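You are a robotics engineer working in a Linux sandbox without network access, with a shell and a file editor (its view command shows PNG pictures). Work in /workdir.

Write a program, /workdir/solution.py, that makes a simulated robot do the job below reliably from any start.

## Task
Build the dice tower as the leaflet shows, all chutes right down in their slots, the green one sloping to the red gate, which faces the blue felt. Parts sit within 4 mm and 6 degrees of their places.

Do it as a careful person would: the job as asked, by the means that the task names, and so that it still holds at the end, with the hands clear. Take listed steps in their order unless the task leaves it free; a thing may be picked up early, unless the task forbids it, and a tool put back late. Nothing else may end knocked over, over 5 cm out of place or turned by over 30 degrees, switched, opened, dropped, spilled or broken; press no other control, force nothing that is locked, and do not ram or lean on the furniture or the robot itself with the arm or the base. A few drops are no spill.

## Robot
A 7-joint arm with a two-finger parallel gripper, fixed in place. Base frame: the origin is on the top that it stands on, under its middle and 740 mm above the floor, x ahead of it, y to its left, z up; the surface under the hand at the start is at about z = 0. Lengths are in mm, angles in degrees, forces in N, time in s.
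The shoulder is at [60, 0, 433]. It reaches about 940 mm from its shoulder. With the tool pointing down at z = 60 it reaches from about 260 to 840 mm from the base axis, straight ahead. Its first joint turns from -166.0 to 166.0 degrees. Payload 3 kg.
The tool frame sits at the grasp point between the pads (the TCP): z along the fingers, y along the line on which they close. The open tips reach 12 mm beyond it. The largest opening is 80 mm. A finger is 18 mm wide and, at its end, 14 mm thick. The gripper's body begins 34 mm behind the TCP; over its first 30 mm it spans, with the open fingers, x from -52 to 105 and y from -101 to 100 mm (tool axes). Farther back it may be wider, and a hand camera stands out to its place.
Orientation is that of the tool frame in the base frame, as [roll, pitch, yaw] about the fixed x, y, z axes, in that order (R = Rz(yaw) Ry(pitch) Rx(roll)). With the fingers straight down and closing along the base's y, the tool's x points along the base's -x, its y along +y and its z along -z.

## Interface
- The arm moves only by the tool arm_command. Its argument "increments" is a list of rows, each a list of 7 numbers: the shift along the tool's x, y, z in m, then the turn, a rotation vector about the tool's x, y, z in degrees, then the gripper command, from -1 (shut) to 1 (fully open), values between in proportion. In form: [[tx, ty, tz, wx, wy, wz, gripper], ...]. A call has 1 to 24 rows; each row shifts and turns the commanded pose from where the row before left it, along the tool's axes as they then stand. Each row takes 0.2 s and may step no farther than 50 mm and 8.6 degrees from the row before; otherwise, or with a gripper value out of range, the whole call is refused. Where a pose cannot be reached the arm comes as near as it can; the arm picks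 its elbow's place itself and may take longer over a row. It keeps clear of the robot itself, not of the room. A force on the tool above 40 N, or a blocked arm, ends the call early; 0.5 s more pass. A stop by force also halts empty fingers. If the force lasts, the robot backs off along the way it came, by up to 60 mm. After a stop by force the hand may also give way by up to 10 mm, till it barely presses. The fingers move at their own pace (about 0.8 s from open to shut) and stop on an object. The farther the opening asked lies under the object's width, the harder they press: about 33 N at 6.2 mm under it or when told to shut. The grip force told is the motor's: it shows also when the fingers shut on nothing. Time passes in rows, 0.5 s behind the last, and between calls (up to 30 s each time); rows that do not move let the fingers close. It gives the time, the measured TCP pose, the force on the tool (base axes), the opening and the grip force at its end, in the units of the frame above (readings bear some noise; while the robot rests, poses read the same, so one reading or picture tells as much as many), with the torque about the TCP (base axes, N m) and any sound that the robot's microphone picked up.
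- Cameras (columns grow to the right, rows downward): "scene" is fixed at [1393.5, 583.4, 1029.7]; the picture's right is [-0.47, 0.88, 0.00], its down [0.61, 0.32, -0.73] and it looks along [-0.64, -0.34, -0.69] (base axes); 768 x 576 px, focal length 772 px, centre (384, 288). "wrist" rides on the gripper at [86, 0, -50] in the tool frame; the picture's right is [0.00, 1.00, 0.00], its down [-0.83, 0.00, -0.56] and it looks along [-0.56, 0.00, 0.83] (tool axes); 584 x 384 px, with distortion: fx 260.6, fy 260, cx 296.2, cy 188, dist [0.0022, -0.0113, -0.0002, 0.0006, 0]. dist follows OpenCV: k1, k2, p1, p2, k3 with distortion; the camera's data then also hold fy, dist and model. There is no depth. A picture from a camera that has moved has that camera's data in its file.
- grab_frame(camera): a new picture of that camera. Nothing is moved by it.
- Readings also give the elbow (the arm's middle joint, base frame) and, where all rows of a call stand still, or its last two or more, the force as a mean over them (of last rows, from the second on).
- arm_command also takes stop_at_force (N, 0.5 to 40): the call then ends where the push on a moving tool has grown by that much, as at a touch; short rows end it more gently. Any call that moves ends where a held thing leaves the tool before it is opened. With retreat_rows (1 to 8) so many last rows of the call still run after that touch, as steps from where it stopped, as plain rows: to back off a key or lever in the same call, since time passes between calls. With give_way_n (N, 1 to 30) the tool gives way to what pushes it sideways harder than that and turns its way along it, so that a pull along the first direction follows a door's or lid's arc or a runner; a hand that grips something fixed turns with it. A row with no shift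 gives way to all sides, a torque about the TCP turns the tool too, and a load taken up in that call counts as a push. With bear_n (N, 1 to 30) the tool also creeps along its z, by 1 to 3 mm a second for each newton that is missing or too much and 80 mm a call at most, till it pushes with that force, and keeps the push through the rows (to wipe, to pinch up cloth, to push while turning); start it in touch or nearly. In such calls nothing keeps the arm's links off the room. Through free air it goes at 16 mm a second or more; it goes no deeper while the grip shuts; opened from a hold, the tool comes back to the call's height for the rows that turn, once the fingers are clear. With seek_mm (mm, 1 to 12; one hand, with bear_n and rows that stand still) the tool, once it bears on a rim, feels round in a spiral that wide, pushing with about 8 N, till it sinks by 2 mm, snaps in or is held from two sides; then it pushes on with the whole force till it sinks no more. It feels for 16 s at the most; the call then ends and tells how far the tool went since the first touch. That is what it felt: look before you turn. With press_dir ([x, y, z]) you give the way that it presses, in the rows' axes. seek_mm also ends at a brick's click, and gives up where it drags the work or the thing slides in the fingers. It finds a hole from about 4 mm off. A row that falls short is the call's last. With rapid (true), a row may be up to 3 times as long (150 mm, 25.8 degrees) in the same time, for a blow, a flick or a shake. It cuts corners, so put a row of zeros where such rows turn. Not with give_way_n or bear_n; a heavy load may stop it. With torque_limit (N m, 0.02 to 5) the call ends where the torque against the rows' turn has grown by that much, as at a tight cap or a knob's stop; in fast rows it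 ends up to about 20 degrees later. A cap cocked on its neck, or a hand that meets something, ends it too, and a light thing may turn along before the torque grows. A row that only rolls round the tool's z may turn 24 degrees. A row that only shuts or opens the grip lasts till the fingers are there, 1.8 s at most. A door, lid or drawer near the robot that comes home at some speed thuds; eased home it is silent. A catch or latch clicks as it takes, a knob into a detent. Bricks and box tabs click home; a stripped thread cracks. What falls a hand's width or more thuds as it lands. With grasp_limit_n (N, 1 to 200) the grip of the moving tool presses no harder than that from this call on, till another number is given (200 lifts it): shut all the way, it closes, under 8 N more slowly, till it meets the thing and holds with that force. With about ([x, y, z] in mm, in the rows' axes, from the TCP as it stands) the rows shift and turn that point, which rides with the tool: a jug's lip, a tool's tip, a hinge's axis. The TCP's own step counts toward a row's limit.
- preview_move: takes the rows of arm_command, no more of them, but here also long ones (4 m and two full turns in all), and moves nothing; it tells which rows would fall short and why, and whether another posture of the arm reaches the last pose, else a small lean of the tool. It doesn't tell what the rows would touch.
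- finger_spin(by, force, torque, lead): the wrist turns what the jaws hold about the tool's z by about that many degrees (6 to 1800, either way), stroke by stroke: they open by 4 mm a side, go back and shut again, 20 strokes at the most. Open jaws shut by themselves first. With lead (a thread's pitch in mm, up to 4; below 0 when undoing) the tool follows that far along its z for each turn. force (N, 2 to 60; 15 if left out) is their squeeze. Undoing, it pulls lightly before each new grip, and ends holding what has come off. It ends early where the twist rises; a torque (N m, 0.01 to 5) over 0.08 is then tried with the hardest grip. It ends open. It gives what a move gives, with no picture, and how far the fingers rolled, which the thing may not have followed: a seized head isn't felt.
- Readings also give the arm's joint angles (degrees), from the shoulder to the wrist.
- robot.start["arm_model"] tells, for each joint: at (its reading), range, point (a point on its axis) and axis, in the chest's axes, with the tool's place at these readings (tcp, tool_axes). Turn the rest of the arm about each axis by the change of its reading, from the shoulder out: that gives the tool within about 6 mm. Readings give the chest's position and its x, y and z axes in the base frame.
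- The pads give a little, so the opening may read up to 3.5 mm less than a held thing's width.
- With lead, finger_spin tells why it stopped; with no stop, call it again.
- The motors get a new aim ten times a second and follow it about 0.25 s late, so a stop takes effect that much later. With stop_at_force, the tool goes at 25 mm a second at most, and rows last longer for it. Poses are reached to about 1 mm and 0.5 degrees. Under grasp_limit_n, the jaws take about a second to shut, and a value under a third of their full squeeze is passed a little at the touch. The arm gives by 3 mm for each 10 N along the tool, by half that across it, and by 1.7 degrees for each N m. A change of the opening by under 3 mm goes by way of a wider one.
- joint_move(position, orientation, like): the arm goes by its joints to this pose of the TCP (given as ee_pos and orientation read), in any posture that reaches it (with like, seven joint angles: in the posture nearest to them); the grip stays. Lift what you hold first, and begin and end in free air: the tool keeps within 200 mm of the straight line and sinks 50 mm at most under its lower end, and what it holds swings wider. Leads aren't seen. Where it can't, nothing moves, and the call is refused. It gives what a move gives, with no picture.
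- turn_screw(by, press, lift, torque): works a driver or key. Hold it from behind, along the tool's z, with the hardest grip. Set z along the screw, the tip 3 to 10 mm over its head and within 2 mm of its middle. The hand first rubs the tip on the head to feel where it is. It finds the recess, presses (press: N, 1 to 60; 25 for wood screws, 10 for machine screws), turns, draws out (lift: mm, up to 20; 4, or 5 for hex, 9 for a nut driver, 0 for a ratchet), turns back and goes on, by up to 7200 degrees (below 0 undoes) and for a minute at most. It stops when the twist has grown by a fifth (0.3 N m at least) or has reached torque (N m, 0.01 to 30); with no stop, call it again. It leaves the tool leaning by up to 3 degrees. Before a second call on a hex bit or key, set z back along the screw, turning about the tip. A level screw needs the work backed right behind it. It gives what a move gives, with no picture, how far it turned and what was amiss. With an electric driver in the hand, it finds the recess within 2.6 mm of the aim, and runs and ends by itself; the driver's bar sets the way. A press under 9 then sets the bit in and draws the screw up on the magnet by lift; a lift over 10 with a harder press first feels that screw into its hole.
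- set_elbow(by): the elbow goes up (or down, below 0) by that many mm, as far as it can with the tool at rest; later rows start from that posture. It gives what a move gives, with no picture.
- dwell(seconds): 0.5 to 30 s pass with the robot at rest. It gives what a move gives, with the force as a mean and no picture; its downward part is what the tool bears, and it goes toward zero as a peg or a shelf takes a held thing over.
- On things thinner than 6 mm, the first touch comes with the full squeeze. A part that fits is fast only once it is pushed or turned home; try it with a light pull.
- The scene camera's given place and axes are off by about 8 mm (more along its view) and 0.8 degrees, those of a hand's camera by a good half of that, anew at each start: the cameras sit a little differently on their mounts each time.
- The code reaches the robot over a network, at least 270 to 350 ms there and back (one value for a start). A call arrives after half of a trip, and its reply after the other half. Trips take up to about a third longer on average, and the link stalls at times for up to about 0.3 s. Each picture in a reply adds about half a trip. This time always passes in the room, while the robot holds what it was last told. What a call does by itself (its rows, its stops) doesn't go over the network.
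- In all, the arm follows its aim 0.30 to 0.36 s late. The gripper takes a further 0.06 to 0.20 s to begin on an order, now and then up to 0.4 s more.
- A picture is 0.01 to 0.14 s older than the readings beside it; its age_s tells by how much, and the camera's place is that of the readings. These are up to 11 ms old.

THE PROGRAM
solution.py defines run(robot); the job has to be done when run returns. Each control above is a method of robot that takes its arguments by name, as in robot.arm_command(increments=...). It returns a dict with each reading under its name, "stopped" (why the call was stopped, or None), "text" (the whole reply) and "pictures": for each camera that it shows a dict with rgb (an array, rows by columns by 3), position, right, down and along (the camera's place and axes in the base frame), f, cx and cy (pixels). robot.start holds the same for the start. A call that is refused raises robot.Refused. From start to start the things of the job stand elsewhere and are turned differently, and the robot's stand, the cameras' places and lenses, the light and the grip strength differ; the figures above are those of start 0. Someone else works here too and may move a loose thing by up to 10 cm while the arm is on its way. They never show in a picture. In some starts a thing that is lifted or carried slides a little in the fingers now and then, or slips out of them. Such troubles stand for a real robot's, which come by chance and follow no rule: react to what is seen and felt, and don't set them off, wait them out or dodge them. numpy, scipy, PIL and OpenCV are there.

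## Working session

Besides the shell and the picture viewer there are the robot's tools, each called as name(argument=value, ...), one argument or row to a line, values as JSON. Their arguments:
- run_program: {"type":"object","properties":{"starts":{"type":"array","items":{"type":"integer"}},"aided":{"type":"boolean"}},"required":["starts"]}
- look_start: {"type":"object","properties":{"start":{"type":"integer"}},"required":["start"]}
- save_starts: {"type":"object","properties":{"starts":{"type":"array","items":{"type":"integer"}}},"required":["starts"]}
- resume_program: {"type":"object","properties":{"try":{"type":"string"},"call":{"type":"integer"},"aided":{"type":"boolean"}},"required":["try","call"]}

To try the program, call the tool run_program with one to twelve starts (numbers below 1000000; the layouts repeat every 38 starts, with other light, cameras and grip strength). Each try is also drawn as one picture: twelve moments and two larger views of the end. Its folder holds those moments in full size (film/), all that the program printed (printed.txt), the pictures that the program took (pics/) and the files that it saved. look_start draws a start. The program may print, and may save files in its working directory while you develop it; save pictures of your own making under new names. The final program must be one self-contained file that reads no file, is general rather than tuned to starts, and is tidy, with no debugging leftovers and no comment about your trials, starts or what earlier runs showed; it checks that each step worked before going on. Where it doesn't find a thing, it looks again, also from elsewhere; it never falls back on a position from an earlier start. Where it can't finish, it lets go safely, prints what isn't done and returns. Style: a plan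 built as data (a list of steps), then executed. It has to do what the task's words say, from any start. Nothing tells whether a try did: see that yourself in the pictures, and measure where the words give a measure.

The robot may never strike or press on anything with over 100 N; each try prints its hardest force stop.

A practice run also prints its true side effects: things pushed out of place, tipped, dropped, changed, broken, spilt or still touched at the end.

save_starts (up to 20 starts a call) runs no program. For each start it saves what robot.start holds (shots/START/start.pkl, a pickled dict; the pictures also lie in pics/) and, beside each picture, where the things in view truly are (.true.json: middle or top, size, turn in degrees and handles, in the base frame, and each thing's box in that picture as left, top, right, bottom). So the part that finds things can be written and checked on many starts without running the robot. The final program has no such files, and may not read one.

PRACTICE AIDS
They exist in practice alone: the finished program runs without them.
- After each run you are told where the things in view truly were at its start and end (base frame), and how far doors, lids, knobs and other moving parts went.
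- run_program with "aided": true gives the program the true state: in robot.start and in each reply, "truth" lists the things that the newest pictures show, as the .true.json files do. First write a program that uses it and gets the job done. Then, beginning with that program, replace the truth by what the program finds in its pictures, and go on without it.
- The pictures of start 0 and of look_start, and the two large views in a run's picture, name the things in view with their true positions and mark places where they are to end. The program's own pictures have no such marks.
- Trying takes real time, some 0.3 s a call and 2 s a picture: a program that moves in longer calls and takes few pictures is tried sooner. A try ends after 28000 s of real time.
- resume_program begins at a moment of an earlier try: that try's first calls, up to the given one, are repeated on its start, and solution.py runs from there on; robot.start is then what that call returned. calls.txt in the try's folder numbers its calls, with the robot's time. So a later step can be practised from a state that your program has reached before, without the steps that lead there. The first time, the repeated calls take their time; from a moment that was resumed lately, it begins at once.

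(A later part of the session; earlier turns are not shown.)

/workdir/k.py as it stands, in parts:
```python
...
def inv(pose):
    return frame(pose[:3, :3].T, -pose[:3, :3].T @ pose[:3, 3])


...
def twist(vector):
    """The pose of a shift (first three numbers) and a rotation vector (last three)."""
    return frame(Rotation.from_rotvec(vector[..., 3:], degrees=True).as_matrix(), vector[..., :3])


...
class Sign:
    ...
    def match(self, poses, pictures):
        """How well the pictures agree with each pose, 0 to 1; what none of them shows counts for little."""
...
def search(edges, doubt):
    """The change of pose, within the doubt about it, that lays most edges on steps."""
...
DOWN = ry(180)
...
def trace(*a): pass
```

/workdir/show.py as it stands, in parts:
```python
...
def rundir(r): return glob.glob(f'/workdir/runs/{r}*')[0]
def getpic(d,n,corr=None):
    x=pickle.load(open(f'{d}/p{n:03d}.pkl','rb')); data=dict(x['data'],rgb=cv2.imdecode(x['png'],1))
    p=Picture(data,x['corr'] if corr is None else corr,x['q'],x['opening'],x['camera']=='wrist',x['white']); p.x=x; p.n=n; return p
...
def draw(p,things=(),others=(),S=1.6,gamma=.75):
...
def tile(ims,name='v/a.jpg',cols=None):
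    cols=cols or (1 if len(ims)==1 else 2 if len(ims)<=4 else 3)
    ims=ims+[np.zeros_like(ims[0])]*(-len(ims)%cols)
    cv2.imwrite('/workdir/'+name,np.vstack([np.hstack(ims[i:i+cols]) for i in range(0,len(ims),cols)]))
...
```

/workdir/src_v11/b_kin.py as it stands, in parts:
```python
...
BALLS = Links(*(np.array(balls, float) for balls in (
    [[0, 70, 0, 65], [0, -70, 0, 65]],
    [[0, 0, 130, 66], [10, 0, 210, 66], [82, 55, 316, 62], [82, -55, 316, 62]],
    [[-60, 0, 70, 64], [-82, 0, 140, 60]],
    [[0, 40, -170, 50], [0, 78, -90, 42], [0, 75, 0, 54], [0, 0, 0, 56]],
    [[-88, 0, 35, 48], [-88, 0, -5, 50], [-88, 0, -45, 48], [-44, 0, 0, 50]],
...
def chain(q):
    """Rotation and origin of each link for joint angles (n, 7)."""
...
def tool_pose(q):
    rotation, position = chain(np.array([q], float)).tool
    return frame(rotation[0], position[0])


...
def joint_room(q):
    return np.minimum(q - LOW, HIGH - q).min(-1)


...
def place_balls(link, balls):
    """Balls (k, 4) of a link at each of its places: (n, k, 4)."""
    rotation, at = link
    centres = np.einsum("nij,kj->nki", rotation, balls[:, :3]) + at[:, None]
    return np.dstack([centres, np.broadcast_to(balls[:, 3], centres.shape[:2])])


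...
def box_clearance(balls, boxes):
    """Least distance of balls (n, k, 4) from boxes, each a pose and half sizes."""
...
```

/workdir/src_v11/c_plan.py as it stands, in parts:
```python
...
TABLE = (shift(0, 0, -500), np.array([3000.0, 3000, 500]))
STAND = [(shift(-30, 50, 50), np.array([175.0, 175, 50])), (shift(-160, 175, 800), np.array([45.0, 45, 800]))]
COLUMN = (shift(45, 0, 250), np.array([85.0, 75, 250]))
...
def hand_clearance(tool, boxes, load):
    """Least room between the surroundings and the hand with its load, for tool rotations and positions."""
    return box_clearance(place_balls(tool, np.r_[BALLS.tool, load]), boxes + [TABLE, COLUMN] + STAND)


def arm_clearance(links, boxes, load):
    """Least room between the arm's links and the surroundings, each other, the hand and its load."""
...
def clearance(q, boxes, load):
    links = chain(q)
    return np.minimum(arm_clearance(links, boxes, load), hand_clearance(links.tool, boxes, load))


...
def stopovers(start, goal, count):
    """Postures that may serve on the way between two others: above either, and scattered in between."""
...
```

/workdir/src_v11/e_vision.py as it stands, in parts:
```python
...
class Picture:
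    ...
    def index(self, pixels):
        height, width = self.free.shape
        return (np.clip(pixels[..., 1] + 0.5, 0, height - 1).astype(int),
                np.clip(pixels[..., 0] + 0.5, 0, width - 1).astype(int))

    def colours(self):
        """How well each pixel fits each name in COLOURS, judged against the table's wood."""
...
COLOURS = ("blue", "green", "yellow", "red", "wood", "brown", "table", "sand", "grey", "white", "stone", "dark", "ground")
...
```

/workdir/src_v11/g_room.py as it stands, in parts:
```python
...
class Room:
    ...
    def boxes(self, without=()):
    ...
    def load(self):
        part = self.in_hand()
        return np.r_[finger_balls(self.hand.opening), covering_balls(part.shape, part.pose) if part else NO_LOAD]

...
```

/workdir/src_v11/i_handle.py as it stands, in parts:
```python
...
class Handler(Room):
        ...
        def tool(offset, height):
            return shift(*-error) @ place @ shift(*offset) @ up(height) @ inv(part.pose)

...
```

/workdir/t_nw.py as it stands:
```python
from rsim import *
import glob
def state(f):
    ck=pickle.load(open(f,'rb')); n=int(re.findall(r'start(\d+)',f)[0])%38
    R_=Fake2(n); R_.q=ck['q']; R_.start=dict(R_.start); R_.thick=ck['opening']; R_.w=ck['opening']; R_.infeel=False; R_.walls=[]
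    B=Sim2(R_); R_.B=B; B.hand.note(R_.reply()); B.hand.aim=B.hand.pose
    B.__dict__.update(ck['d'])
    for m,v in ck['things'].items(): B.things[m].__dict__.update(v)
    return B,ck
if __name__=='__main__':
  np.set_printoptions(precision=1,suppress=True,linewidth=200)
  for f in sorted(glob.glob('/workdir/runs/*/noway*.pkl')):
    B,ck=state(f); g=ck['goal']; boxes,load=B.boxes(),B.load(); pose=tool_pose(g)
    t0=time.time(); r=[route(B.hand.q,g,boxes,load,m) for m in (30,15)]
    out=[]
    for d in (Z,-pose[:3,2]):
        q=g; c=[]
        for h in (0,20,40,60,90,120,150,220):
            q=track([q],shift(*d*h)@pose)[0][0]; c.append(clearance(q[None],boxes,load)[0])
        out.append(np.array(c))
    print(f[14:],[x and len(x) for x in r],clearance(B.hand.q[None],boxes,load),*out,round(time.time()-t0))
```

View /workdir/v/a.jpg

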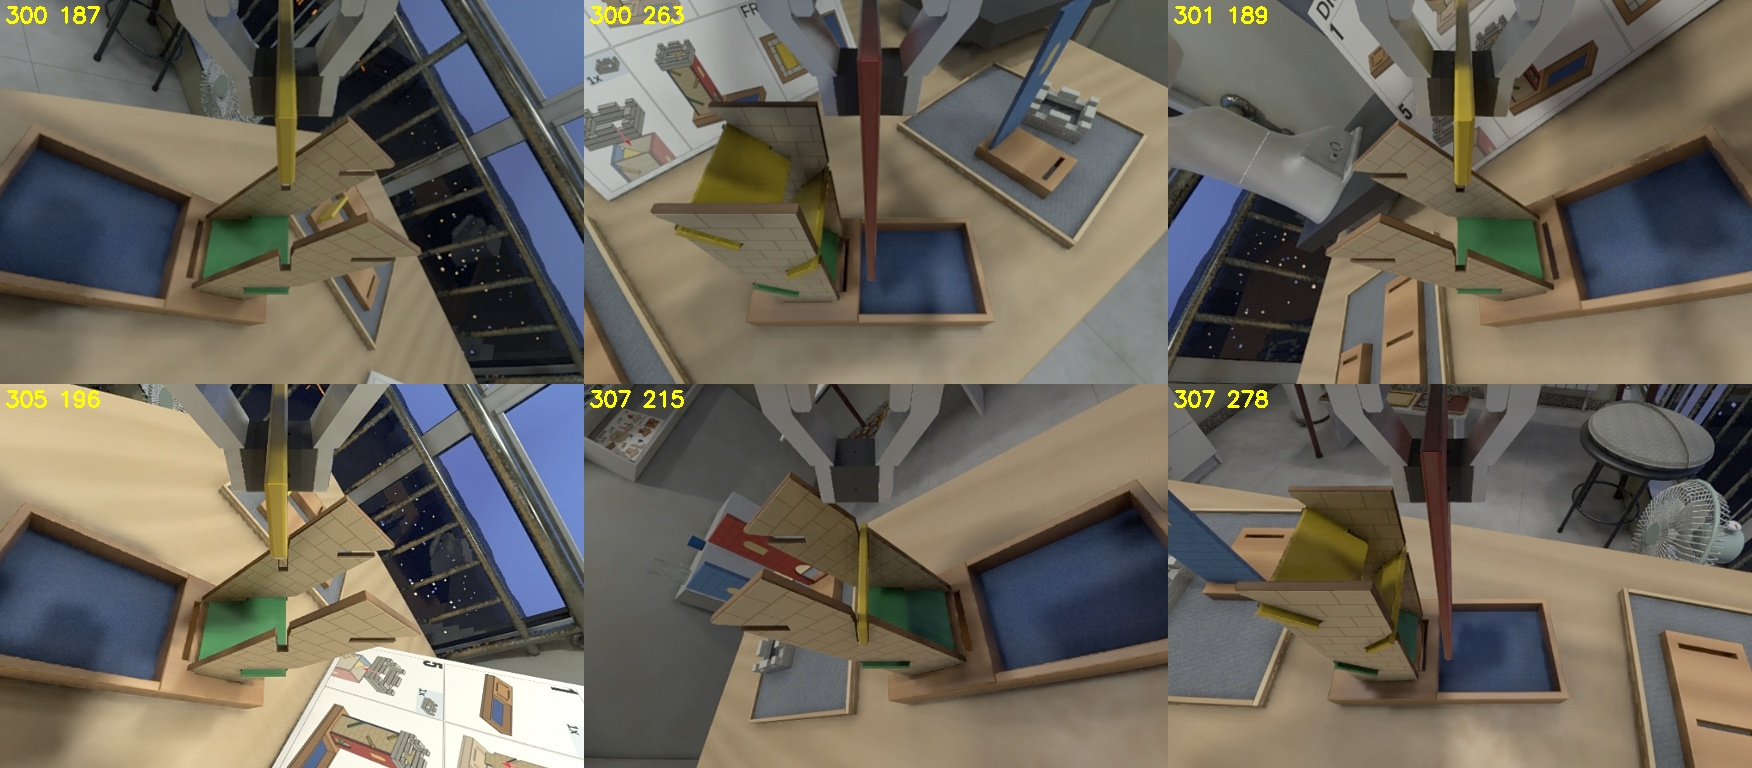

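View /workdir/v/b.jpg

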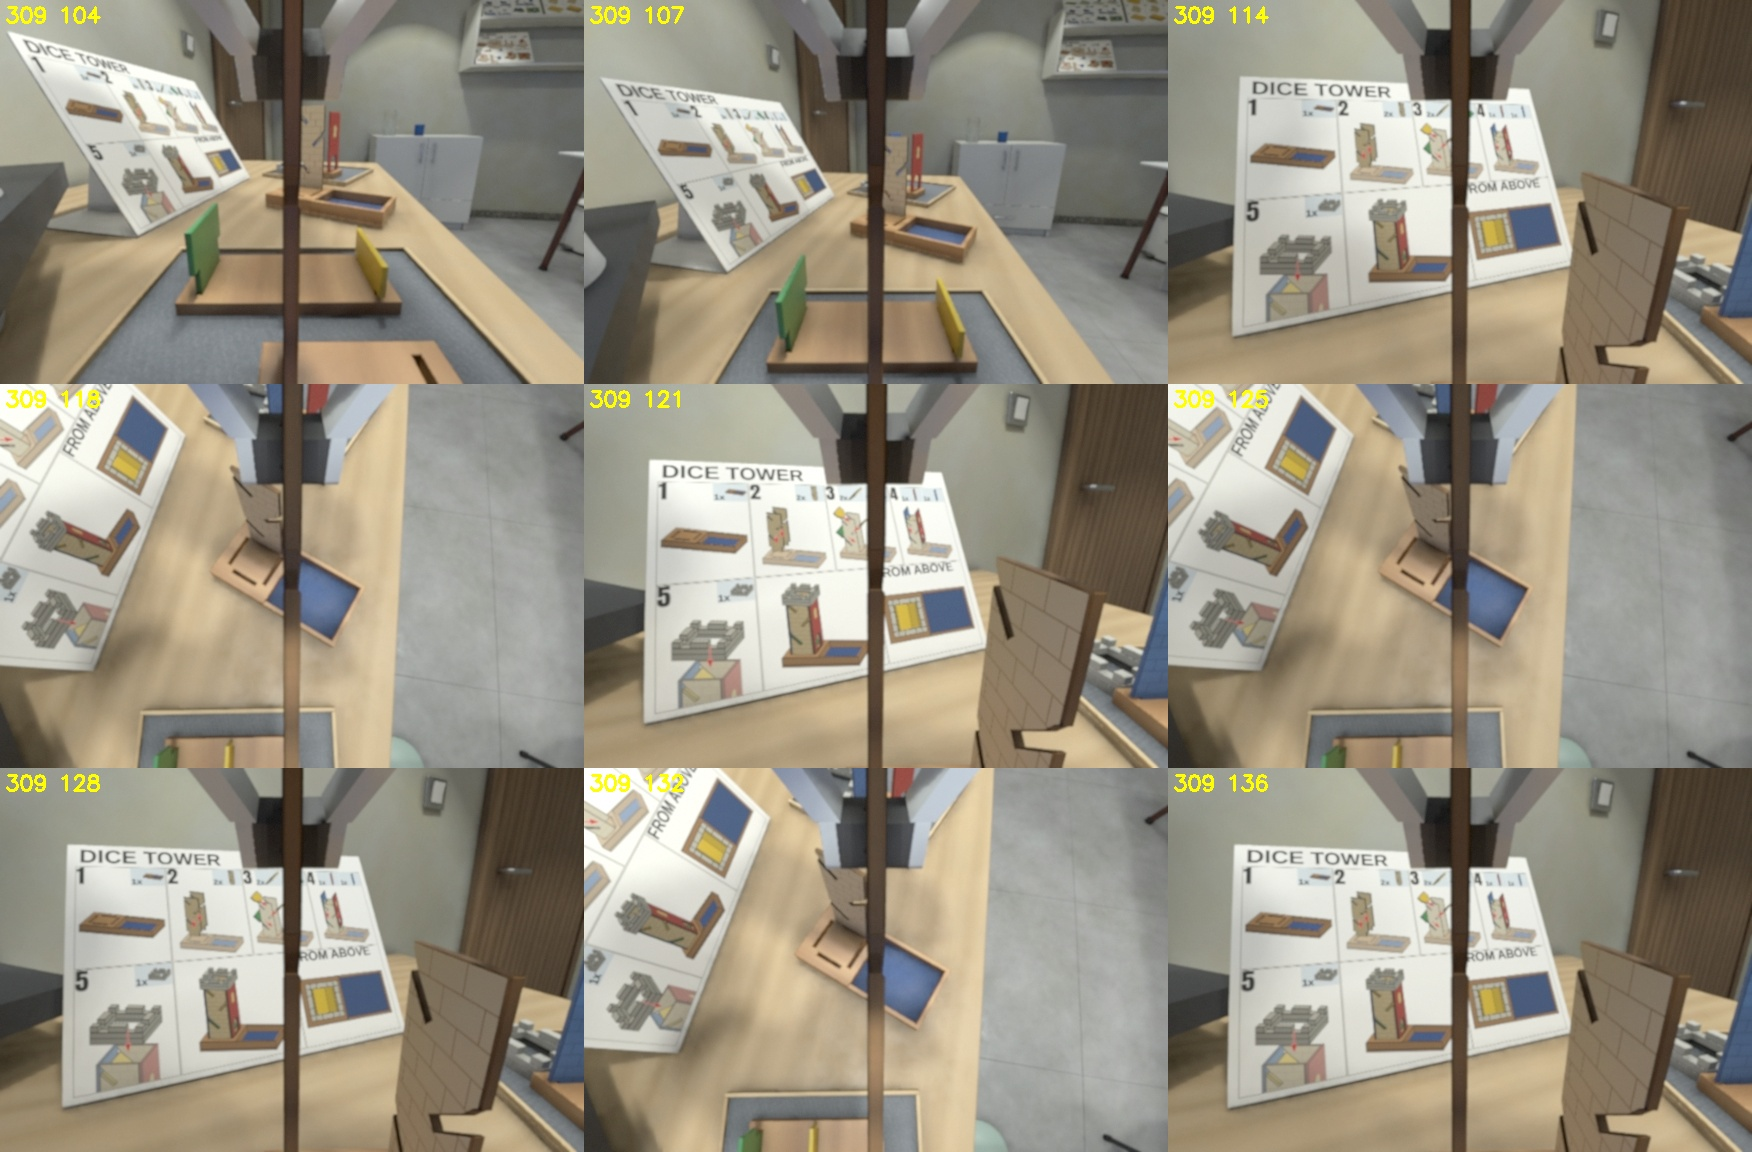

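```bash
cd /workdir && python3 dev.py >/dev/null && cp final_v11.py solution.py && cat > t_tilt.py <<'EOF'
from k import *
import glob,re,collections
R=collections.defaultdict(list)
for f in glob.glob('runs/0[23]*/trace.txt'):
    tilt=None
    for l in open(f):
        m=re.match(r'\[\d+\] grip (\w+ (?:side )?wall) \[(.*?)\] 5 ',l)
        if m:
            p=twist(np.array(m[2].split(),float))@inv(DOWN); tilt=(m[1].split()[-2],round(np.degrees(np.arcsin(p[2,0]))/5)*5); continue
        if '====' in l or '] feel' in l: tilt=None
        m=re.search(r'fit \d+ base .* q (\S+) n (\d+)',l)
        if m and tilt: R[tilt].append((float(m[1]),int(m[2])))
for t in sorted(R):
    a=np.array(R[t]); print(t,len(a),'q min %.2f med %.2f'%(a[:,0].min(),np.median(a[:,0])),'n min',a[:,1].min(),'med',np.median(a[:,1]))
EOF
python3 t_tilt.py; grep -v -E "  hop|  fit|TRUTH" runs/034_start136/trace.txt | sed -n '/TESTDROP/,$p' | cut -c1-190 | grep -v "pic " | head -70
```

```text
('blue', -30) 4 q min 0.57 med 0.62 n min 28.0 med 48.0
('blue', -20) 4 q min 0.63 med 0.70 n min 60.0 med 72.5
('blue', -10) 12 q min 0.66 med 0.76 n min 109.0 med 136.5
('blue', 0) 148 q min 0.61 med 0.77 n min 93.0 med 124.0
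('red', -20) 4 q min 0.59 med 0.69 n min 105.0 med 112.5
('red', -10) 20 q min 0.62 med 0.74 n min 139.0 med 174.5
('red', 0) 150 q min 0.63 med 0.76 n min 127.0 med 173.0
('side', -40) 12 q min 0.32 med 0.59 n min 20.0 med 57.0
('side', -30) 52 q min 0.43 med 0.68 n min 70.0 med 91.0
('side', -20) 48 q min 0.49 med 0.74 n min 99.0 med 172.5
('side', -10) 24 q min 0.68 med 0.74 n min 106.0 med 178.0
('side', 0) 156 q min 0.44 med 0.76 n min 119.0 med 184.5
('side', 10) 28 q min 0.59 med 0.73 n min 120.0 med 174.5
('side', 20) 40 q min 0.56 med 0.72 n min 127.0 med 168.0
('side', 30) 59 q min 0.53 med 0.71 n min 126.0 med 167.0
('side', 40) 32 q min 0.69 med 0.76 n min 137.0 med 161.5
[128] NOTE TESTDROP green chute [403.87 162.15 138.21]
[128] TROUBLE Trouble('test drop')
[128] NOTE recover False
[129] ==== step 6 slide in the green chute t 287.10 cpu 36.79
[136] seek green chute 0.75 [462.67 241.97  39.85]
[148] seek green chute 0.79 [462.84 244.04  37.19]
[148] inspect 0.82 [464.4  242.77  34.32] [ 0.  0. -1.]
[148] grip green chute None None -inf None
[148] grip green chute None None -inf None
[148] grip green chute None None -inf None
[148] grip green chute None None -inf None
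[148] drag [464.4  242.77  34.32] [ 18.12  67.61 -31.97] 0 0 0.86
[153] STOP arm_command stopped in row 18: the force on the tool changed by as much  [0.10 1.00 -0.30] [0.01 0.02 -0.02]
[154] STOP arm_command stopped in row 3: the force on the tool passed its limit at  [0.30 0.90 0.40] [-0.02 0.02 0.02]
[155] SOUND heard thud
[167] seek green chute 1.00 [429.46 265.78   3.83]
[167] inspect 0.78 [430.03 265.88   2.81] [0.01 1.   0.  ]
[167] grip green chute None None -inf None
[167] grip green chute [  0.    10.07  52.64 -63.73  63.73  72.67] 74.00 0.20 [   8.54   39.06   17.22  134.94  -21.64   12.01 -105.  ]
[179] closed 72.70
[180] in hand [-0.57  0.55  0.51  0.3  -0.17 -0.07]
[189] put down False 0.00 [493.51  -6.06  -0.45] [0. 0. 1.]
[191] STOP arm_command stopped in row 20: the force on the tool changed by as much  [0.40 0.40 0.90] [0.00 0.00 -0.01]
[197] reach 1.00
[197] TROUBLE Trouble('the green chute does not stand ready')
[197] NOTE recover True
[198] ==== step 6 slide in the green chute t 496.50 cpu 169.46
[210] seek green chute 1.00 [470.81  17.59   5.15]
[210] inspect 0.85 [470.59  17.35   3.04] [-0.01 -1.   -0.01]
[210] grip green chute None None -inf None
[210] grip green chute None None -inf None
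[210] grip green chute [ 0.04 -9.   34.   90.   -0.   -0.  ] 68.90 0.45 [  5.28  33.97  -1.33 146.51   4.5   -0.2  -45.  ]
[221] closed 66.70
[222] in hand [ 0.03  0.2   0.35  0.24 -0.06  0.05]
[231] put down False 0.00 [606.88 273.18   9.35] [-0. -1.  0.]
[234] STOP arm_command stopped in row 6: the force on the tool changed by as much a [-0.10 -0.30 0.70] [-0.06 0.04 0.02]
[248] seek green chute 1.00 [574.64 282.63   3.69]
[248] inspect 0.83 [573.9  282.43   2.74] [ 0. -1.  0.]
[248] grip green chute [ -0.   -11.85  50.11  35.18 -35.18  84.92] 74.00 -0.20 [ 93.25  73.87 -56.57 120.45 -59.31  -9.98 -33.  ]
[260] closed 72.60
[261] in hand [-1.06 -0.42 -0.37  0.19  0.01  0.18]
[265] REFUSED joint_move it found no way there; nothing moved [100.1  21.  -66.8 136.6 -64.2  20.3 -89.1] [  73.22   29.06  -79.98  142.55 -129.58    2.09 -147.21]
[265] NOTE hop by rows
[270] put down False 11.60 [337.76 -16.96   8.44] [ 0. -0.  1.]
[273] STOP arm_command stopped in row 10: the force on the tool changed by as much  [0.80 -0.20 0.90] [0.00 -0.01 0.04]
[273] feel True [0. 0.] 11.57 [ 0.33  0.51 11.57 -0.02 -0.07 -0.  ]
[275] STOP arm_command stopped in row 15: the force on the tool changed by as much  [0.00 -0.40 1.50] [-0.08 0.00 -0.02]
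[275] ledge -0.09
[276] STOP arm_command stopped in row 17: the force on the tool changed by as much  [0.70 -0.50 0.60] [-0.04 -0.03 0.00]
[276] feel True [-1.2  0. ] 11.78 [-1.23  0.02 11.78  0.08 -0.07 -0.  ]
[277] STOP arm_command stopped in row 13: the force on the tool changed by as much  [-0.30 -0.90 0.80] [-0.04 -0.02 0.01]
[277] feel True [1.2 0. ] 11.56 [ 1.59  0.69 11.56 -0.02 -0.07 -0.  ]
[278] STOP arm_command stopped in row 14: the force on the tool changed by as much  [0.20 -0.80 0.30] [-0.03 0.01 -0.01]
[278] feel True [-2.4  0. ] 11.68 [-2.29 -0.05 11.68  0.08 -0.07 -0.  ]
[279] STOP arm_command stopped in row 15: the force on the tool changed by as much  [-0.30 0.00 1.10] [-0.04 0.04 -0.03]
[279] feel True [2.4 0. ] 11.68 [ 2.51 -0.16 11.68  0.08 -0.07 -0.  ]
[280] STOP arm_command stopped in row 13: the force on the tool changed by as much  [0.10 -0.80 0.80] [-0.02 0.01 0.03]
[280] feel True [ 0.  -1.2] 11.75 [-0.26 -1.43 11.75 -0.02 -0.07 -0.  ]
[281] STOP arm_command stopped in row 13: the force on the tool changed by as much  [0.10 0.80 -0.10] [-0.03 0.01 0.01]
[281] feel True [0.  1.2] 11.78 [ 0.83  1.6  11.78  0.08 -0.07 -0.  ]
[282] STOP arm_command stopped in row 15: the force on the tool changed by as much  [-0.30 0.00 1.00] [-0.06 0.04 -0.01]
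[282] feel True [-3.6  0. ] 11.66 [-3.11  0.1  11.66 -0.02 -0.07 -0.  ]
[283] STOP arm_command stopped in row 15: the force on the tool changed by as much  [-0.50 0.30 1.10] [-0.01 0.03 -0.02]
[283] feel True [3.6 0. ] 11.78 [ 4.47  0.61 11.78  0.08 -0.07 -0.  ]
[284] STOP arm_command stopped in row 16: the force on the tool changed by as much  [-0.40 -0.40 1.50] [-0.05 0.01 -0.01]
[284] feel True [-1.2 -1.2] 11.75 [-0.67 -0.99 11.75 -0.02 -0.07 -0.  ]
[285] STOP arm_command stopped in row 13: the force on the tool changed by as much  [0.90 -0.50 0.60] [-0.03 0.03 0.00]
[285] feel True [-1.2  1.2] 11.58 [-1.05  1.76 11.58  0.08 -0.07 -0.  ]
[286] STOP arm_command stopped in row 13: the force on the tool changed by as much  [-0.40 0.20 1.50] [-0.03 0.03 -0.01]
[286] feel True [ 1.2 -1.2] 11.47 [ 0.53 -1.3  11.47  0.08 -0.07 -0.  ]
```

```bash
cd /workdir && for s in 140 142; do grep -v -E "  hop|  fit" runs/034_start$s/trace.txt | sed -n '/TESTDROP crown/,$p' | cut -c1-190 | head -30; echo; done
```

```text
[384] NOTE TESTDROP crown [459.32 215.56 244.31]
[384] TROUBLE Trouble('test drop')
[384] NOTE recover False
[385] ==== step 11 put on the crown t 879.90 cpu 198.82
[388] pic 85 wrist
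[391] pic 86 wrist
[391] seek crown 0.91 [618.43 306.2   18.64]
[394] pic 87 wrist
[397] pic 88 wrist
[401] pic 89 wrist
[401] seek crown 0.76 [615.03 295.79  21.64]
[401] inspect 0.60 [616.38 298.14  22.88] [ 0.08  0.12 -0.99]
[401] grip crown None None -inf None
[401] grip crown None None -inf None
[401] grip crown [ 16.04  33.2   13.14   0.   165.     0.  ] 11 0.35 [ 61.3   56.48 -28.61 101.99  33.93  22.74  67.  ]
[407] pic 90 wrist
[410] closed 11.10
[411] pic 91 wrist
[411] in hand [ 0.27 -0.68  0.79  0.1  -0.05  0.03]
[414] pic 92 wrist
[414]   TRUTH held tower crown err(tool) [ 0.94 -0.76 -0.11] tilt 171 est 171.37 yaw 38.00 est 128.77
[419] pic 93 wrist
[419]   TRUTH held tower crown err(tool) [ 0.64 -0.47  0.31] tilt 90 est 89.94 yaw 48.00 est 3.54
[419] put down False 0.00 [557.8  12.9  45.7] [1. 0. 0.]
[422] STOP arm_command stopped in row 4: the force on the tool changed by as much a [1.90 0.40 0.00] [-0.01 0.02 0.00]
[428] pic 94 wrist
[431] pic 95 wrist
[434] pic 96 wrist
[434] seek crown 0.63 [548.96  18.34  58.41]
[437] pic 97 wrist

[425] NOTE TESTDROP crown [109.66 585.02 240.91]
[425] TROUBLE Trouble('test drop')
[425] NOTE recover False
[426] ==== step 11 put on the crown t 1060.20 cpu 222.76
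[429] pic 87 wrist
[432] pic 88 wrist
[432] seek crown 0.96 [335.56 470.18  16.38]
[435] pic 89 wrist
[438] pic 90 wrist
[441] pic 91 wrist
[441] seek crown 0.77 [334.02 471.22  19.09]
[441] inspect 0.57 [333.38 471.47  15.18] [-0.01 -0.01 -1.  ]
[441] grip crown None None -inf None
[441] grip crown None None -inf None
[441] grip crown [  -1.04   33.2    13.14 -178.46    0.     23.49] 11 0.40 [ 89.67  43.88 -21.63 131.92  20.29   2.23  55.  ]
[446] pic 92 wrist
[449] closed 11.10
[450] pic 93 wrist
[450] in hand [-0.43 -0.7   0.43  0.09 -0.08  0.11]
[453] pic 94 wrist
[453]   TRUTH held tower crown err(tool) [-0.26 -0.95 -0.5 ] tilt 180 est 179.29 yaw 179.00 est -0.81
[458] pic 95 wrist
[458]   TRUTH held tower crown err(tool) [ 0.66 -1.2   0.29] tilt 90 est 90.11 yaw 50.00 est -32.71
[458] put down False 0.00 [366.61 405.93  45.7 ] [-1.  0.  0.]
[461] STOP arm_command stopped in row 5: the force on the tool changed by as much a [-0.50 0.10 0.30] [0.00 0.05 0.01]
[467] pic 96 wrist
[470] pic 97 wrist
[473] pic 98 wrist
[473] seek crown 0.71 [385.66 410.38  82.1 ]
[476] pic 99 wrist
```

```bash
cd /workdir && cat > t_cv.py <<'EOF'
from show import *
ims=[]
for r,ns in (('034_start140',(94,95,96)),('034_start142',(96,97,98))):
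    d=rundir(r); P=[getpic(d,n) for n in ns]
    ims+=[draw(p,S=1.) for p in P]
    ims+=[cv2.cvtColor((255*p.colours()[COLOURS.index('stone')]).astype(np.uint8)[::-1,::-1],cv2.COLOR_GRAY2BGR) for p in P]
tile(ims,cols=3)
EOF
python3 t_cv.py; grep -v -E "  hop|  fit|STOP" runs/034_start136/trace.txt | sed -n '/^\[260\]/,$p' | cut -c1-170 | grep -v -E "feel True .* 11\.[0-9]" | head -50
```

```text
[260] closed 72.60
[261] pic 55 wrist
[261] in hand [-1.06 -0.42 -0.37  0.19  0.01  0.18]
[264] pic 56 wrist
[264]   TRUTH held long chute err(tool) [0.87 0.16 0.99] tilt 90 est 89.46 yaw 74.00 est 73.76
[265] REFUSED joint_move it found no way there; nothing moved [100.1  21.  -66.8 136.6 -64.2  20.3 -89.1] [  73.22   29.06  -79.98  142.55 -129.58    2.09 -147.21]
[265] NOTE hop by rows
[270] pic 57 wrist
[270]   TRUTH held long chute err(tool) [ 0.52 -1.43 -0.51] tilt 1 est 0.15 yaw -143.00 est -143.02
[270] put down False 11.60 [337.76 -16.96   8.44] [ 0. -0.  1.]
[272] pic 58 wrist
[272]   TRUTH held long chute err(tool) [ 0.15 -1.2  -0.33] tilt 1 est 0.17 yaw -143.00 est -142.98
[275] ledge -0.09
[334] feel True [ 3.6 -2.4] 10.97 [ 5.   -2.17 10.97  0.08 -0.07 -0.  ]
[337] feel True [-7.2  1.2] 10.88 [-7.19  0.76 10.88  0.08 -0.07 -0.  ]
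[338] feel True [ 7.2 -1.2] 10.78 [ 7.45 -0.25 10.78  0.08 -0.07 -0.  ]
[341] feel True [-13.2   0. ] 10.98 [-12.41   0.17  10.98   0.08  -0.07   0.1 ]
[345] feel True [-8.4 -1.2] 10.98 [-7.71  0.4  10.98  0.08 -0.07 -0.  ]
[346] feel True [-8.4  1.2] 10.89 [-7.58  3.56 10.89  0.08 -0.07 -0.  ]
[347] feel True [ 8.4 -1.2] 10.78 [ 8.87  1.3  10.78  0.08 -0.07 -0.  ]
[348] feel True [8.4 1.2] 10.49 [ 8.76  3.64 10.49  0.08 -0.07 -0.  ]
[350] feel True [-14.4   0. ] 10.49 [-13.58   3.58  10.49   0.08  -0.07  -0.  ]
[352] feel True [14.4  0. ] 10.39 [14.98  4.09 10.39  0.08 -0.07 -0.  ]
[354] feel True [-4.8 -2.4] 10.38 [-4.17  1.47 10.38  0.08 -0.07  0.1 ]
[355] feel True [-4.8  2.4] 10.39 [-3.5   5.99 10.39  0.08 -0.07 -0.  ]
[356] feel True [ 4.8 -2.4] 10.28 [ 7.23  0.79 10.28  0.08 -0.07 -0.  ]
[357] feel True [4.8 2.4] 10.19 [ 6.84  5.59 10.19  0.08 -0.07 -0.  ]
[358] feel True [-9.6 -1.2] 10.38 [-7.55  1.78 10.38  0.08 -0.07 -0.  ]
[359] feel True [-9.6  1.2] 10.09 [-7.3   4.1  10.09  0.08 -0.07 -0.  ]
[361] feel True [ 9.6 -1.2] 10.18 [10.65  1.84 10.18  0.08 -0.07 -0.  ]
[362] feel True [9.6 1.2] 9.99 [10.7   4.42  9.99  0.08 -0.07  0.1 ]
[363] feel True [-6.  -2.4] 9.68 [-4.59  0.56  9.68  0.08 -0.07 -0.  ]
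[364] feel True [-6.   2.4] 9.89 [-4.    5.5   9.89  0.08 -0.07 -0.  ]
[365] feel True [ 6.  -2.4] 9.76 [ 7.73  1.2   9.76 -0.02 -0.07 -0.  ]
[366] feel True [6.  2.4] 9.69 [ 7.76  5.15  9.69  0.08 -0.07 -0.  ]
[367] feel True [-10.8  -1.2] 9.38 [-8.61  1.21  9.38  0.08 -0.07 -0.  ]
[368] feel True [-10.8   1.2] 8.67 [-8.3   4.02  8.67 -0.02 -0.07 -0.  ]
[370] feel True [10.8 -1.2] 8.65 [11.77  0.41  8.65 -0.02 -0.07 -0.  ]
[371] feel True [10.8  1.2] 8.16 [11.97  2.51  8.16 -0.02 -0.07 -0.  ]
[373] feel False [-12.   -1.2] -6.07 [-9.85  0.31 -6.07 -0.12 -0.14 -0.08]
[373] TROUBLE Trouble('there is nothing under the green chute')
[373] NOTE recover False
[375] ==== step 6 slide in the green chute t 1138.50 cpu 285.27
[378] pic 59 wrist
[378]   TRUTH held long chute err(tool) [ 3.52 -0.86 -6.65] tilt 28 est 0.19 yaw -143.00 est -142.96
[378] put down False 11.60 [337.76 -16.96   8.44] [ 0. -0.  1.]
[380] pic 60 wrist
[380]   TRUTH held long chute err(tool) [ 3.07 -2.02 -6.76] tilt 28 est 0.18 yaw -143.00 est -142.97
[381] feel False [0. 0.] -4.24 [ 0.63  0.95 -4.24 -0.02 -0.07 -0.  ]
[381] TROUBLE Trouble('there is nothing under the green chute')
```

View /workdir/v/a.jpg

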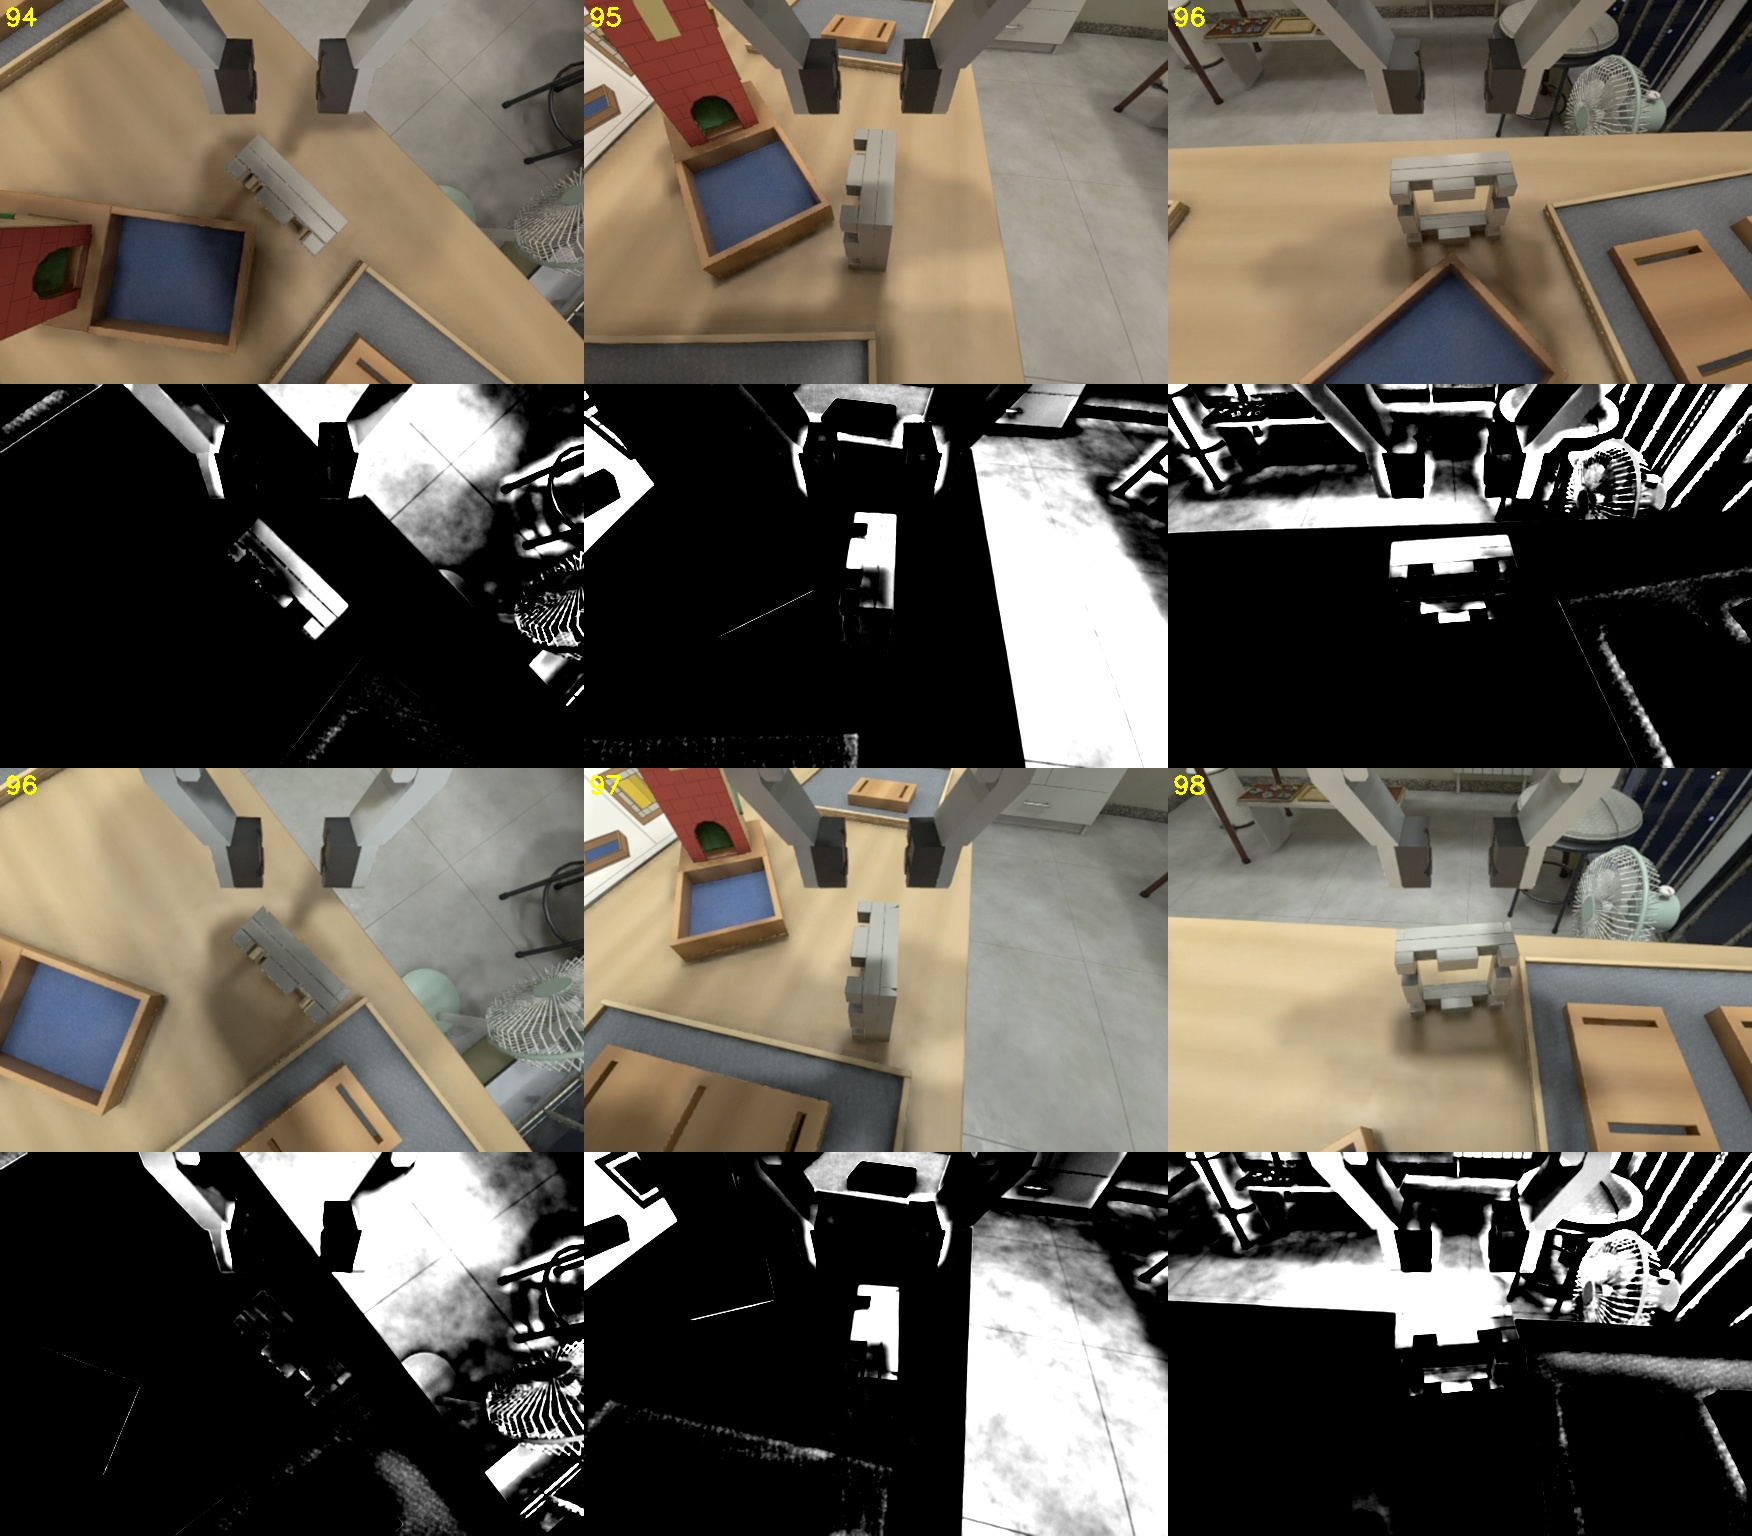

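```bash
cd /workdir && grep -v -E "  fit" runs/034_start138/trace.txt | sed -n '/^\[20[0-9]\]/,$p' | cut -c1-200 | head -60; ls runs/034_start138/noway* | wc -l; grep -n -A3 -m3 "pic " <(sed -n '/TESTDROP/,$p' runs/034_start141/trace.txt) | cut -c1-160
```

```text
[201] pic 46 wrist
[202]   hop [-30.    8.3   4.1 161.9  23.8  16.7  29.4] [ 358.  -152.6  153. ] 50.10 485.60
[204] pic 47 wrist
[204] seek first yellow chute 0.91 [ 355.18 -157.18   27.98]
[204] inspect 0.82 [ 356.39 -157.19   27.84] [-0.01 -1.    0.  ]
[204] grip first yellow chute [ -0.   -11.45  37.04  29.36 -29.36  86.48] 74.00 0.20 [-65.46  33.26   7.21 155.73 111.85  51.36 -13.  ]
[205]   hop [-63.7  33.2   5.7 155.8 112.2  52.3 -12.7] [ 306.2 -172.8   66.8] 50.10 520.80
[208] pic 48 wrist
[210] STOP arm_command stopped in row 19: the force on the tool changed by as much  [0.00 1.00 1.30] [0.04 0.03 0.03]
[210] touched [-1.55  0.06  1.83]
[213] closed 73.10
[214] pic 49 wrist
[214] in hand [-0.63  1.13  3.41  0.03  0.19 -0.  ]
[217] pic 50 wrist
[217]   TRUTH held short chute err(tool) [ 1.1   0.23 -0.  ] tilt 90 est 89.70 yaw -73.00 est 107.00
[218]   hop [-48.3  19.5  12.3 151.3  49.7  48.4 -95.1] [ 356.9 -102.5  135.1] 73.10 548.30
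[219] STOP joint_move the held thing left the tool; the commanded pose is now the  [0.40 -0.10 0.70] [0.00 0.00 -0.01]
[219]   hop [ -39.1   30.7   20.1  138.9    4.6   47.5 -163. ] [398.4 -61.3  97.1] 0.20 551.40
[219] TROUBLE Trouble('the arm was stopped (the held thing left the tool; the commanded pose is now the measured one)')
[219] NOTE recover True
[220] ==== step 7 slide in the middle chute t 552.80 cpu 177.18
[221]   hop [-29.5 -25.1  22.6 160.    1.   60.6 -26.9] [350.6 -63.  310.8] 0.20 557.40
[223] pic 51 wrist
[224]   hop [ -30.3  -11.7    7.7  156.4   -3.    32.2 -131.1] [ 430.2 -162.2  290.2] 0.20 563.40
[226] pic 52 wrist
[226] seek first yellow chute 0.98 [219.27   6.25   4.72]
[227]   hop [ 84.1  33.9 -60.  165.4  57.3  46.7 -39.1] [252.5   7.3 118.3] 0.20 574.10
[229] pic 53 wrist
[230]   hop [ 27.9  29.6 -37.  164.  -27.3  17.1 -41. ] [ 268.5 -117.5   83.7] 0.20 579.60
[231]   hop [ -29.1   25.1  -14.3  163.2 -112.7  -12.9  -42.8] [239.7 -42.7 110.4] 0.20 582.80
[233] pic 54 wrist
[234]   hop [  77.2   22.   -75.5  154.2 -146.4  -19.2  -79.4] [321.    8.8 192. ] 0.20 589.80
[235]   hop [  62.2   29.3  -45.6  160.4 -124.6  -11.5 -109. ] [235.4  56.5 110.3] 0.20 591.90
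[237] pic 55 wrist
[237] seek first yellow chute 0.87 [218.94   7.63   3.36]
[237] inspect 0.72 [218.65   7.51   2.26] [ 0.01  1.   -0.01]
[237] grip first yellow chute None None -inf None
[237] grip first yellow chute None None -inf None
[237] grip first yellow chute [ -1.82  11.89  20.5  -87.75  23.51 -23.51] 41.90 0.33 [ 60.94  39.22 -30.92 160.56  64.8   32.22 -49.  ]
[238]   hop [  74.8   27.1  -73.4  158.2 -118.5   -0.4  -91.6] [365.9 -27.4 161. ] 0.20 626.00
[239]   hop [ 58.   38.1 -29.1 160.8  62.1  30.5 -47.4] [239.3  11.   53.4] 0.20 631.40
[242] pic 56 wrist
[244] STOP arm_command stopped in row 19: the force on the tool changed by as much  [0.20 -0.90 0.50] [0.04 0.00 -0.01]
[244] touched [0.17 0.25 1.08]
[247] closed 39.70
[248] pic 57 wrist
[248] in hand [-1.07 -0.68  1.47  0.05 -0.15 -0.14]
[250] TROUBLE Trouble('the arm fell short')
[250] NOTE recover False
[251] ==== step 7 slide in the middle chute t 654.20 cpu 250.18
[251] NOTE no way 1 [ 51.5  44.8 -20.  158.1  73.3  26.5 -55.1] [ 50.67  38.89 -42.73 147.55  23.57  33.12 -49.  ]
[251] NOTE no way 2 [ 51.5  44.8 -20.  158.1  73.3  26.5 -55.1] [ 52.23  44.86 -22.15 115.27  20.6   55.24 -14.  ]
[251] TROUBLE OutOfReach('there is nowhere to put the first yellow chute')
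[251] NOTE recover True
[252] NOTE no way 3 [ 51.5  44.8 -20.  158.1  73.3  26.5 -55.1] [ 50.67  38.89 -42.73 147.55  23.57  33.12 -49.  ]
[252] NOTE no way 4 [ 51.5  44.8 -20.  158.1  73.3  26.5 -55.1] [ 52.23  44.86 -22.15 115.27  20.6   55.24 -14.  ]
[252] TROUBLE in recover OutOfReach('there is nowhere to put the first yellow chute')
[252] NOTE recover False
[253] ==== step 7 slide in the middle chute t 716.90 cpu 384.32
[253] NOTE no way 5 [ 51.5  44.8 -20.  158.1  73.3  26.5 -55.1] [ 50.67  38.89 -42.73 147.55  23.57  33.12 -49.  ]
22
6:[99] pic 24 wrist
7-[100]   hop [ 14.6  45.   10.1  72.4 -11.9  65.3 -61.6] [753.7 262.6 289.4] 0.00 201.30
8:[102] pic 25 wrist
9-[102] seek second side wall 0.69 [470.5  738.38  58.36]
10-[103]   hop [ 47.7  59.8  14.9  71.6  -8.   36.3 -26. ] [466.1 682.  161.9] 0.00 208.50
11:[105] pic 26 wrist
12-[106]   hop [ 45.8  69.   19.3  53.1  -7.9  52.  -54.6] [489.9 689.2 164.5] 0.00 212.20
13-[108] pic 27 wrist
14-[109]   hop [ 72.1  67.9 -12.   53.4  -0.4  51.8  57.4] [418.5 727.8 164.1] 0.00 217.80
```

```bash
cd /workdir && cat > t_n2.py <<'EOF'
from t_nw import *
np.set_printoptions(precision=1,suppress=True,linewidth=200)
for i in (1,2):
    B,ck=state(f'/workdir/runs/034_start138/noway{i}.pkl'); g=ck['goal']; boxes,load=B.boxes(),B.load(); q=B.hand.q
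    print(tool_pose(q)[:3,3],tool_pose(g)[:3,3],clearance(np.array([q,g]),boxes,load))
    N=stopovers(q,g,60)[:16]; L_=chain(N)
    print(L_.tool[1][:8],arm_clearance(L_,boxes,load),hand_clearance(L_.tool,boxes,load),joint_room(N))
    for nm,b in (('col',[COLUMN]),('stand',STAND),('table',[TABLE]),('boxes',boxes)): print(nm,box_clearance(place_balls(chain(np.r_[[q],N[:8]]).tool,np.r_[BALLS.tool,load]),b))
EOF
python3 t_n2.py; grep -B2 -A14 -m1 "short" runs/034_start138/stops.txt | cut -c1-250; tail -22 runs/034_start138/stops.txt | cut -c1-250
```

```text
[217.3   7.3  21.1] [384.8 -63.4  88.1] [-2.9 32.2]
[[217.2   7.3  61.1]
 [237.2   8.2  61.2]
 [217.3   7.3 111.1]
 [262.2   9.4 111.1]
 [217.3   7.3 111.1]
 [292.2  10.8 171.1]
 [217.3   7.3 111.1]
 [292.2  10.8 171.1]] [ 67.7  80.2  62.1  95.2  62.1  72.7  62.1  72.7 105.4  96.7 136.4 124.8 127.6 132.9  85.8 129.1] [ 19.4  22.6  21.   65.9  21.   95.9  21.   95.9  62.5  57.2 108.8 102.8 152.9 119.4 195.7 150. ] [ 9.6 11.8  2.   8.7  2.   8.7  2.   8.7 23.8 26.4 21.6 27.7 21.2 31.2 23.2 37.9]
col [21.  20.9 41.  21.  65.9 21.  95.9 21.  95.9]
stand [ 15.4  30.5  50.5  30.6  75.5  30.6 118.9  30.6 118.9]
table [ -2.9  37.1  37.2  87.1  87.1  87.1 147.1  87.1 147.1]
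boxes [ -2.7  19.4  22.6  40.8  66.4  40.8 116.5  40.8 116.5]
[217.3   7.3  21.1] [467.5 227.1  68.1] [-2.9 24.7]
[[217.2   7.3  61.1]
 [237.2   8.2  61.2]
 [217.3   7.3 111.1]
 [262.2   9.4 111.1]
 [217.3   7.3 111.1]
 [292.2  10.8 171.1]
 [217.3   7.3 111.1]
 [292.2  10.8 171.1]] [ 67.7  80.2  62.1  95.2  62.1  72.7  62.1  72.7 126.8 125.8 142.  142.1 140.8 141.  138.4 138.8] [ 19.4  22.6  21.   65.9  21.   95.9  21.   95.9  59.2  59.2  74.5  73.2 102.5 101.  156.7 155.4] [ 9.6 11.8  2.   8.7  2.   8.7  2.   8.7 56.4 55.9 54.6 53.3 53.8 51.6 55.  51.9]
col [21.  20.9 41.  21.  65.9 21.  95.9 21.  95.9]
stand [ 15.4  30.5  50.5  30.6  75.5  30.6 118.9  30.6 118.9]
table [ -2.9  37.1  37.2  87.1  87.1  87.1 147.1  87.1 147.1]
boxes [ -2.7  19.4  22.6  40.8  66.4  40.8 116.5  40.8 116.5]
joint angles: [51.5, 44.8, -20.0, 158.1, 73.3, 26.5, -55.1]
elbow: [255.6, 199.6, 601.9]
out of reach, approached as far as the arm can: row 1 (row 1: the arm would meet the robot's body; short by 7.0 mm and 0.0 degrees)
joints allow a turn about the tool's z of: [170.0, -250.0]
chest position: [-0.0, -0.1, 432.9]
chest axes: [[1.0, 0.0, 0.0], [0.0, 1.0, 0.0], [0.0, 0.0, 1.0]]

time: 654.2
ee_pos: [217.4, 7.6, 20.9]
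orientation: [179.7, -29.7, -169.3]
ft_force: [0.0, -1.1, 0.6]
mean force: [-0.04, 0.03, 0.05]
wrist_torque: [0.0, 0.01, 0.0]
grip_width: 39.7
gripper_force: 24.3
joint angles: [51.5, 44.8, -20.0, 158.1, 73.3, 26.5, -55.1]
elbow: [255.6, 199.6, 601.9]
gripper_force: 0.1
joint angles: [50.3, 45.8, -18.5, 157.3, 74.1, 25.7, -55.5]
elbow: [258.7, 199.9, 598.2]
joints allow a turn about the tool's z of: [170.0, -250.0]
chest position: [-0.0, -0.1, 432.9]
chest axes: [[1.0, 0.0, 0.0], [0.0, 1.0, 0.0], [0.0, 0.0, 1.0]]
stopped in row 5: the force on the tool changed by as much as was asked; the commanded pose now lies on the row's line, as far along as the tool got

time: 987.8
ee_pos: [217.5, 9.9, 15.3]
orientation: [179.8, -29.7, -169.4]
ft_force: [0.3, -0.1, 0.5]
wrist_torque: [-0.04, -0.01, 0.02]
grip_width: 80.0
gripper_force: 0.0
joint angles: [50.3, 45.7, -18.5, 157.2, 73.7, 25.6, -55.1]
elbow: [258.9, 199.4, 597.8]
joints allow a turn about the tool's z of: [170.0, -250.0]
chest position: [-0.0, -0.1, 432.9]
chest axes: [[1.0, 0.0, 0.0], [0.0, 1.0, 0.0], [0.0, 0.0, 1.0]]
stopped in row 4: the force on the tool changed by as much as was asked; the commanded pose now lies on the row's line, as far along as the tool got
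```

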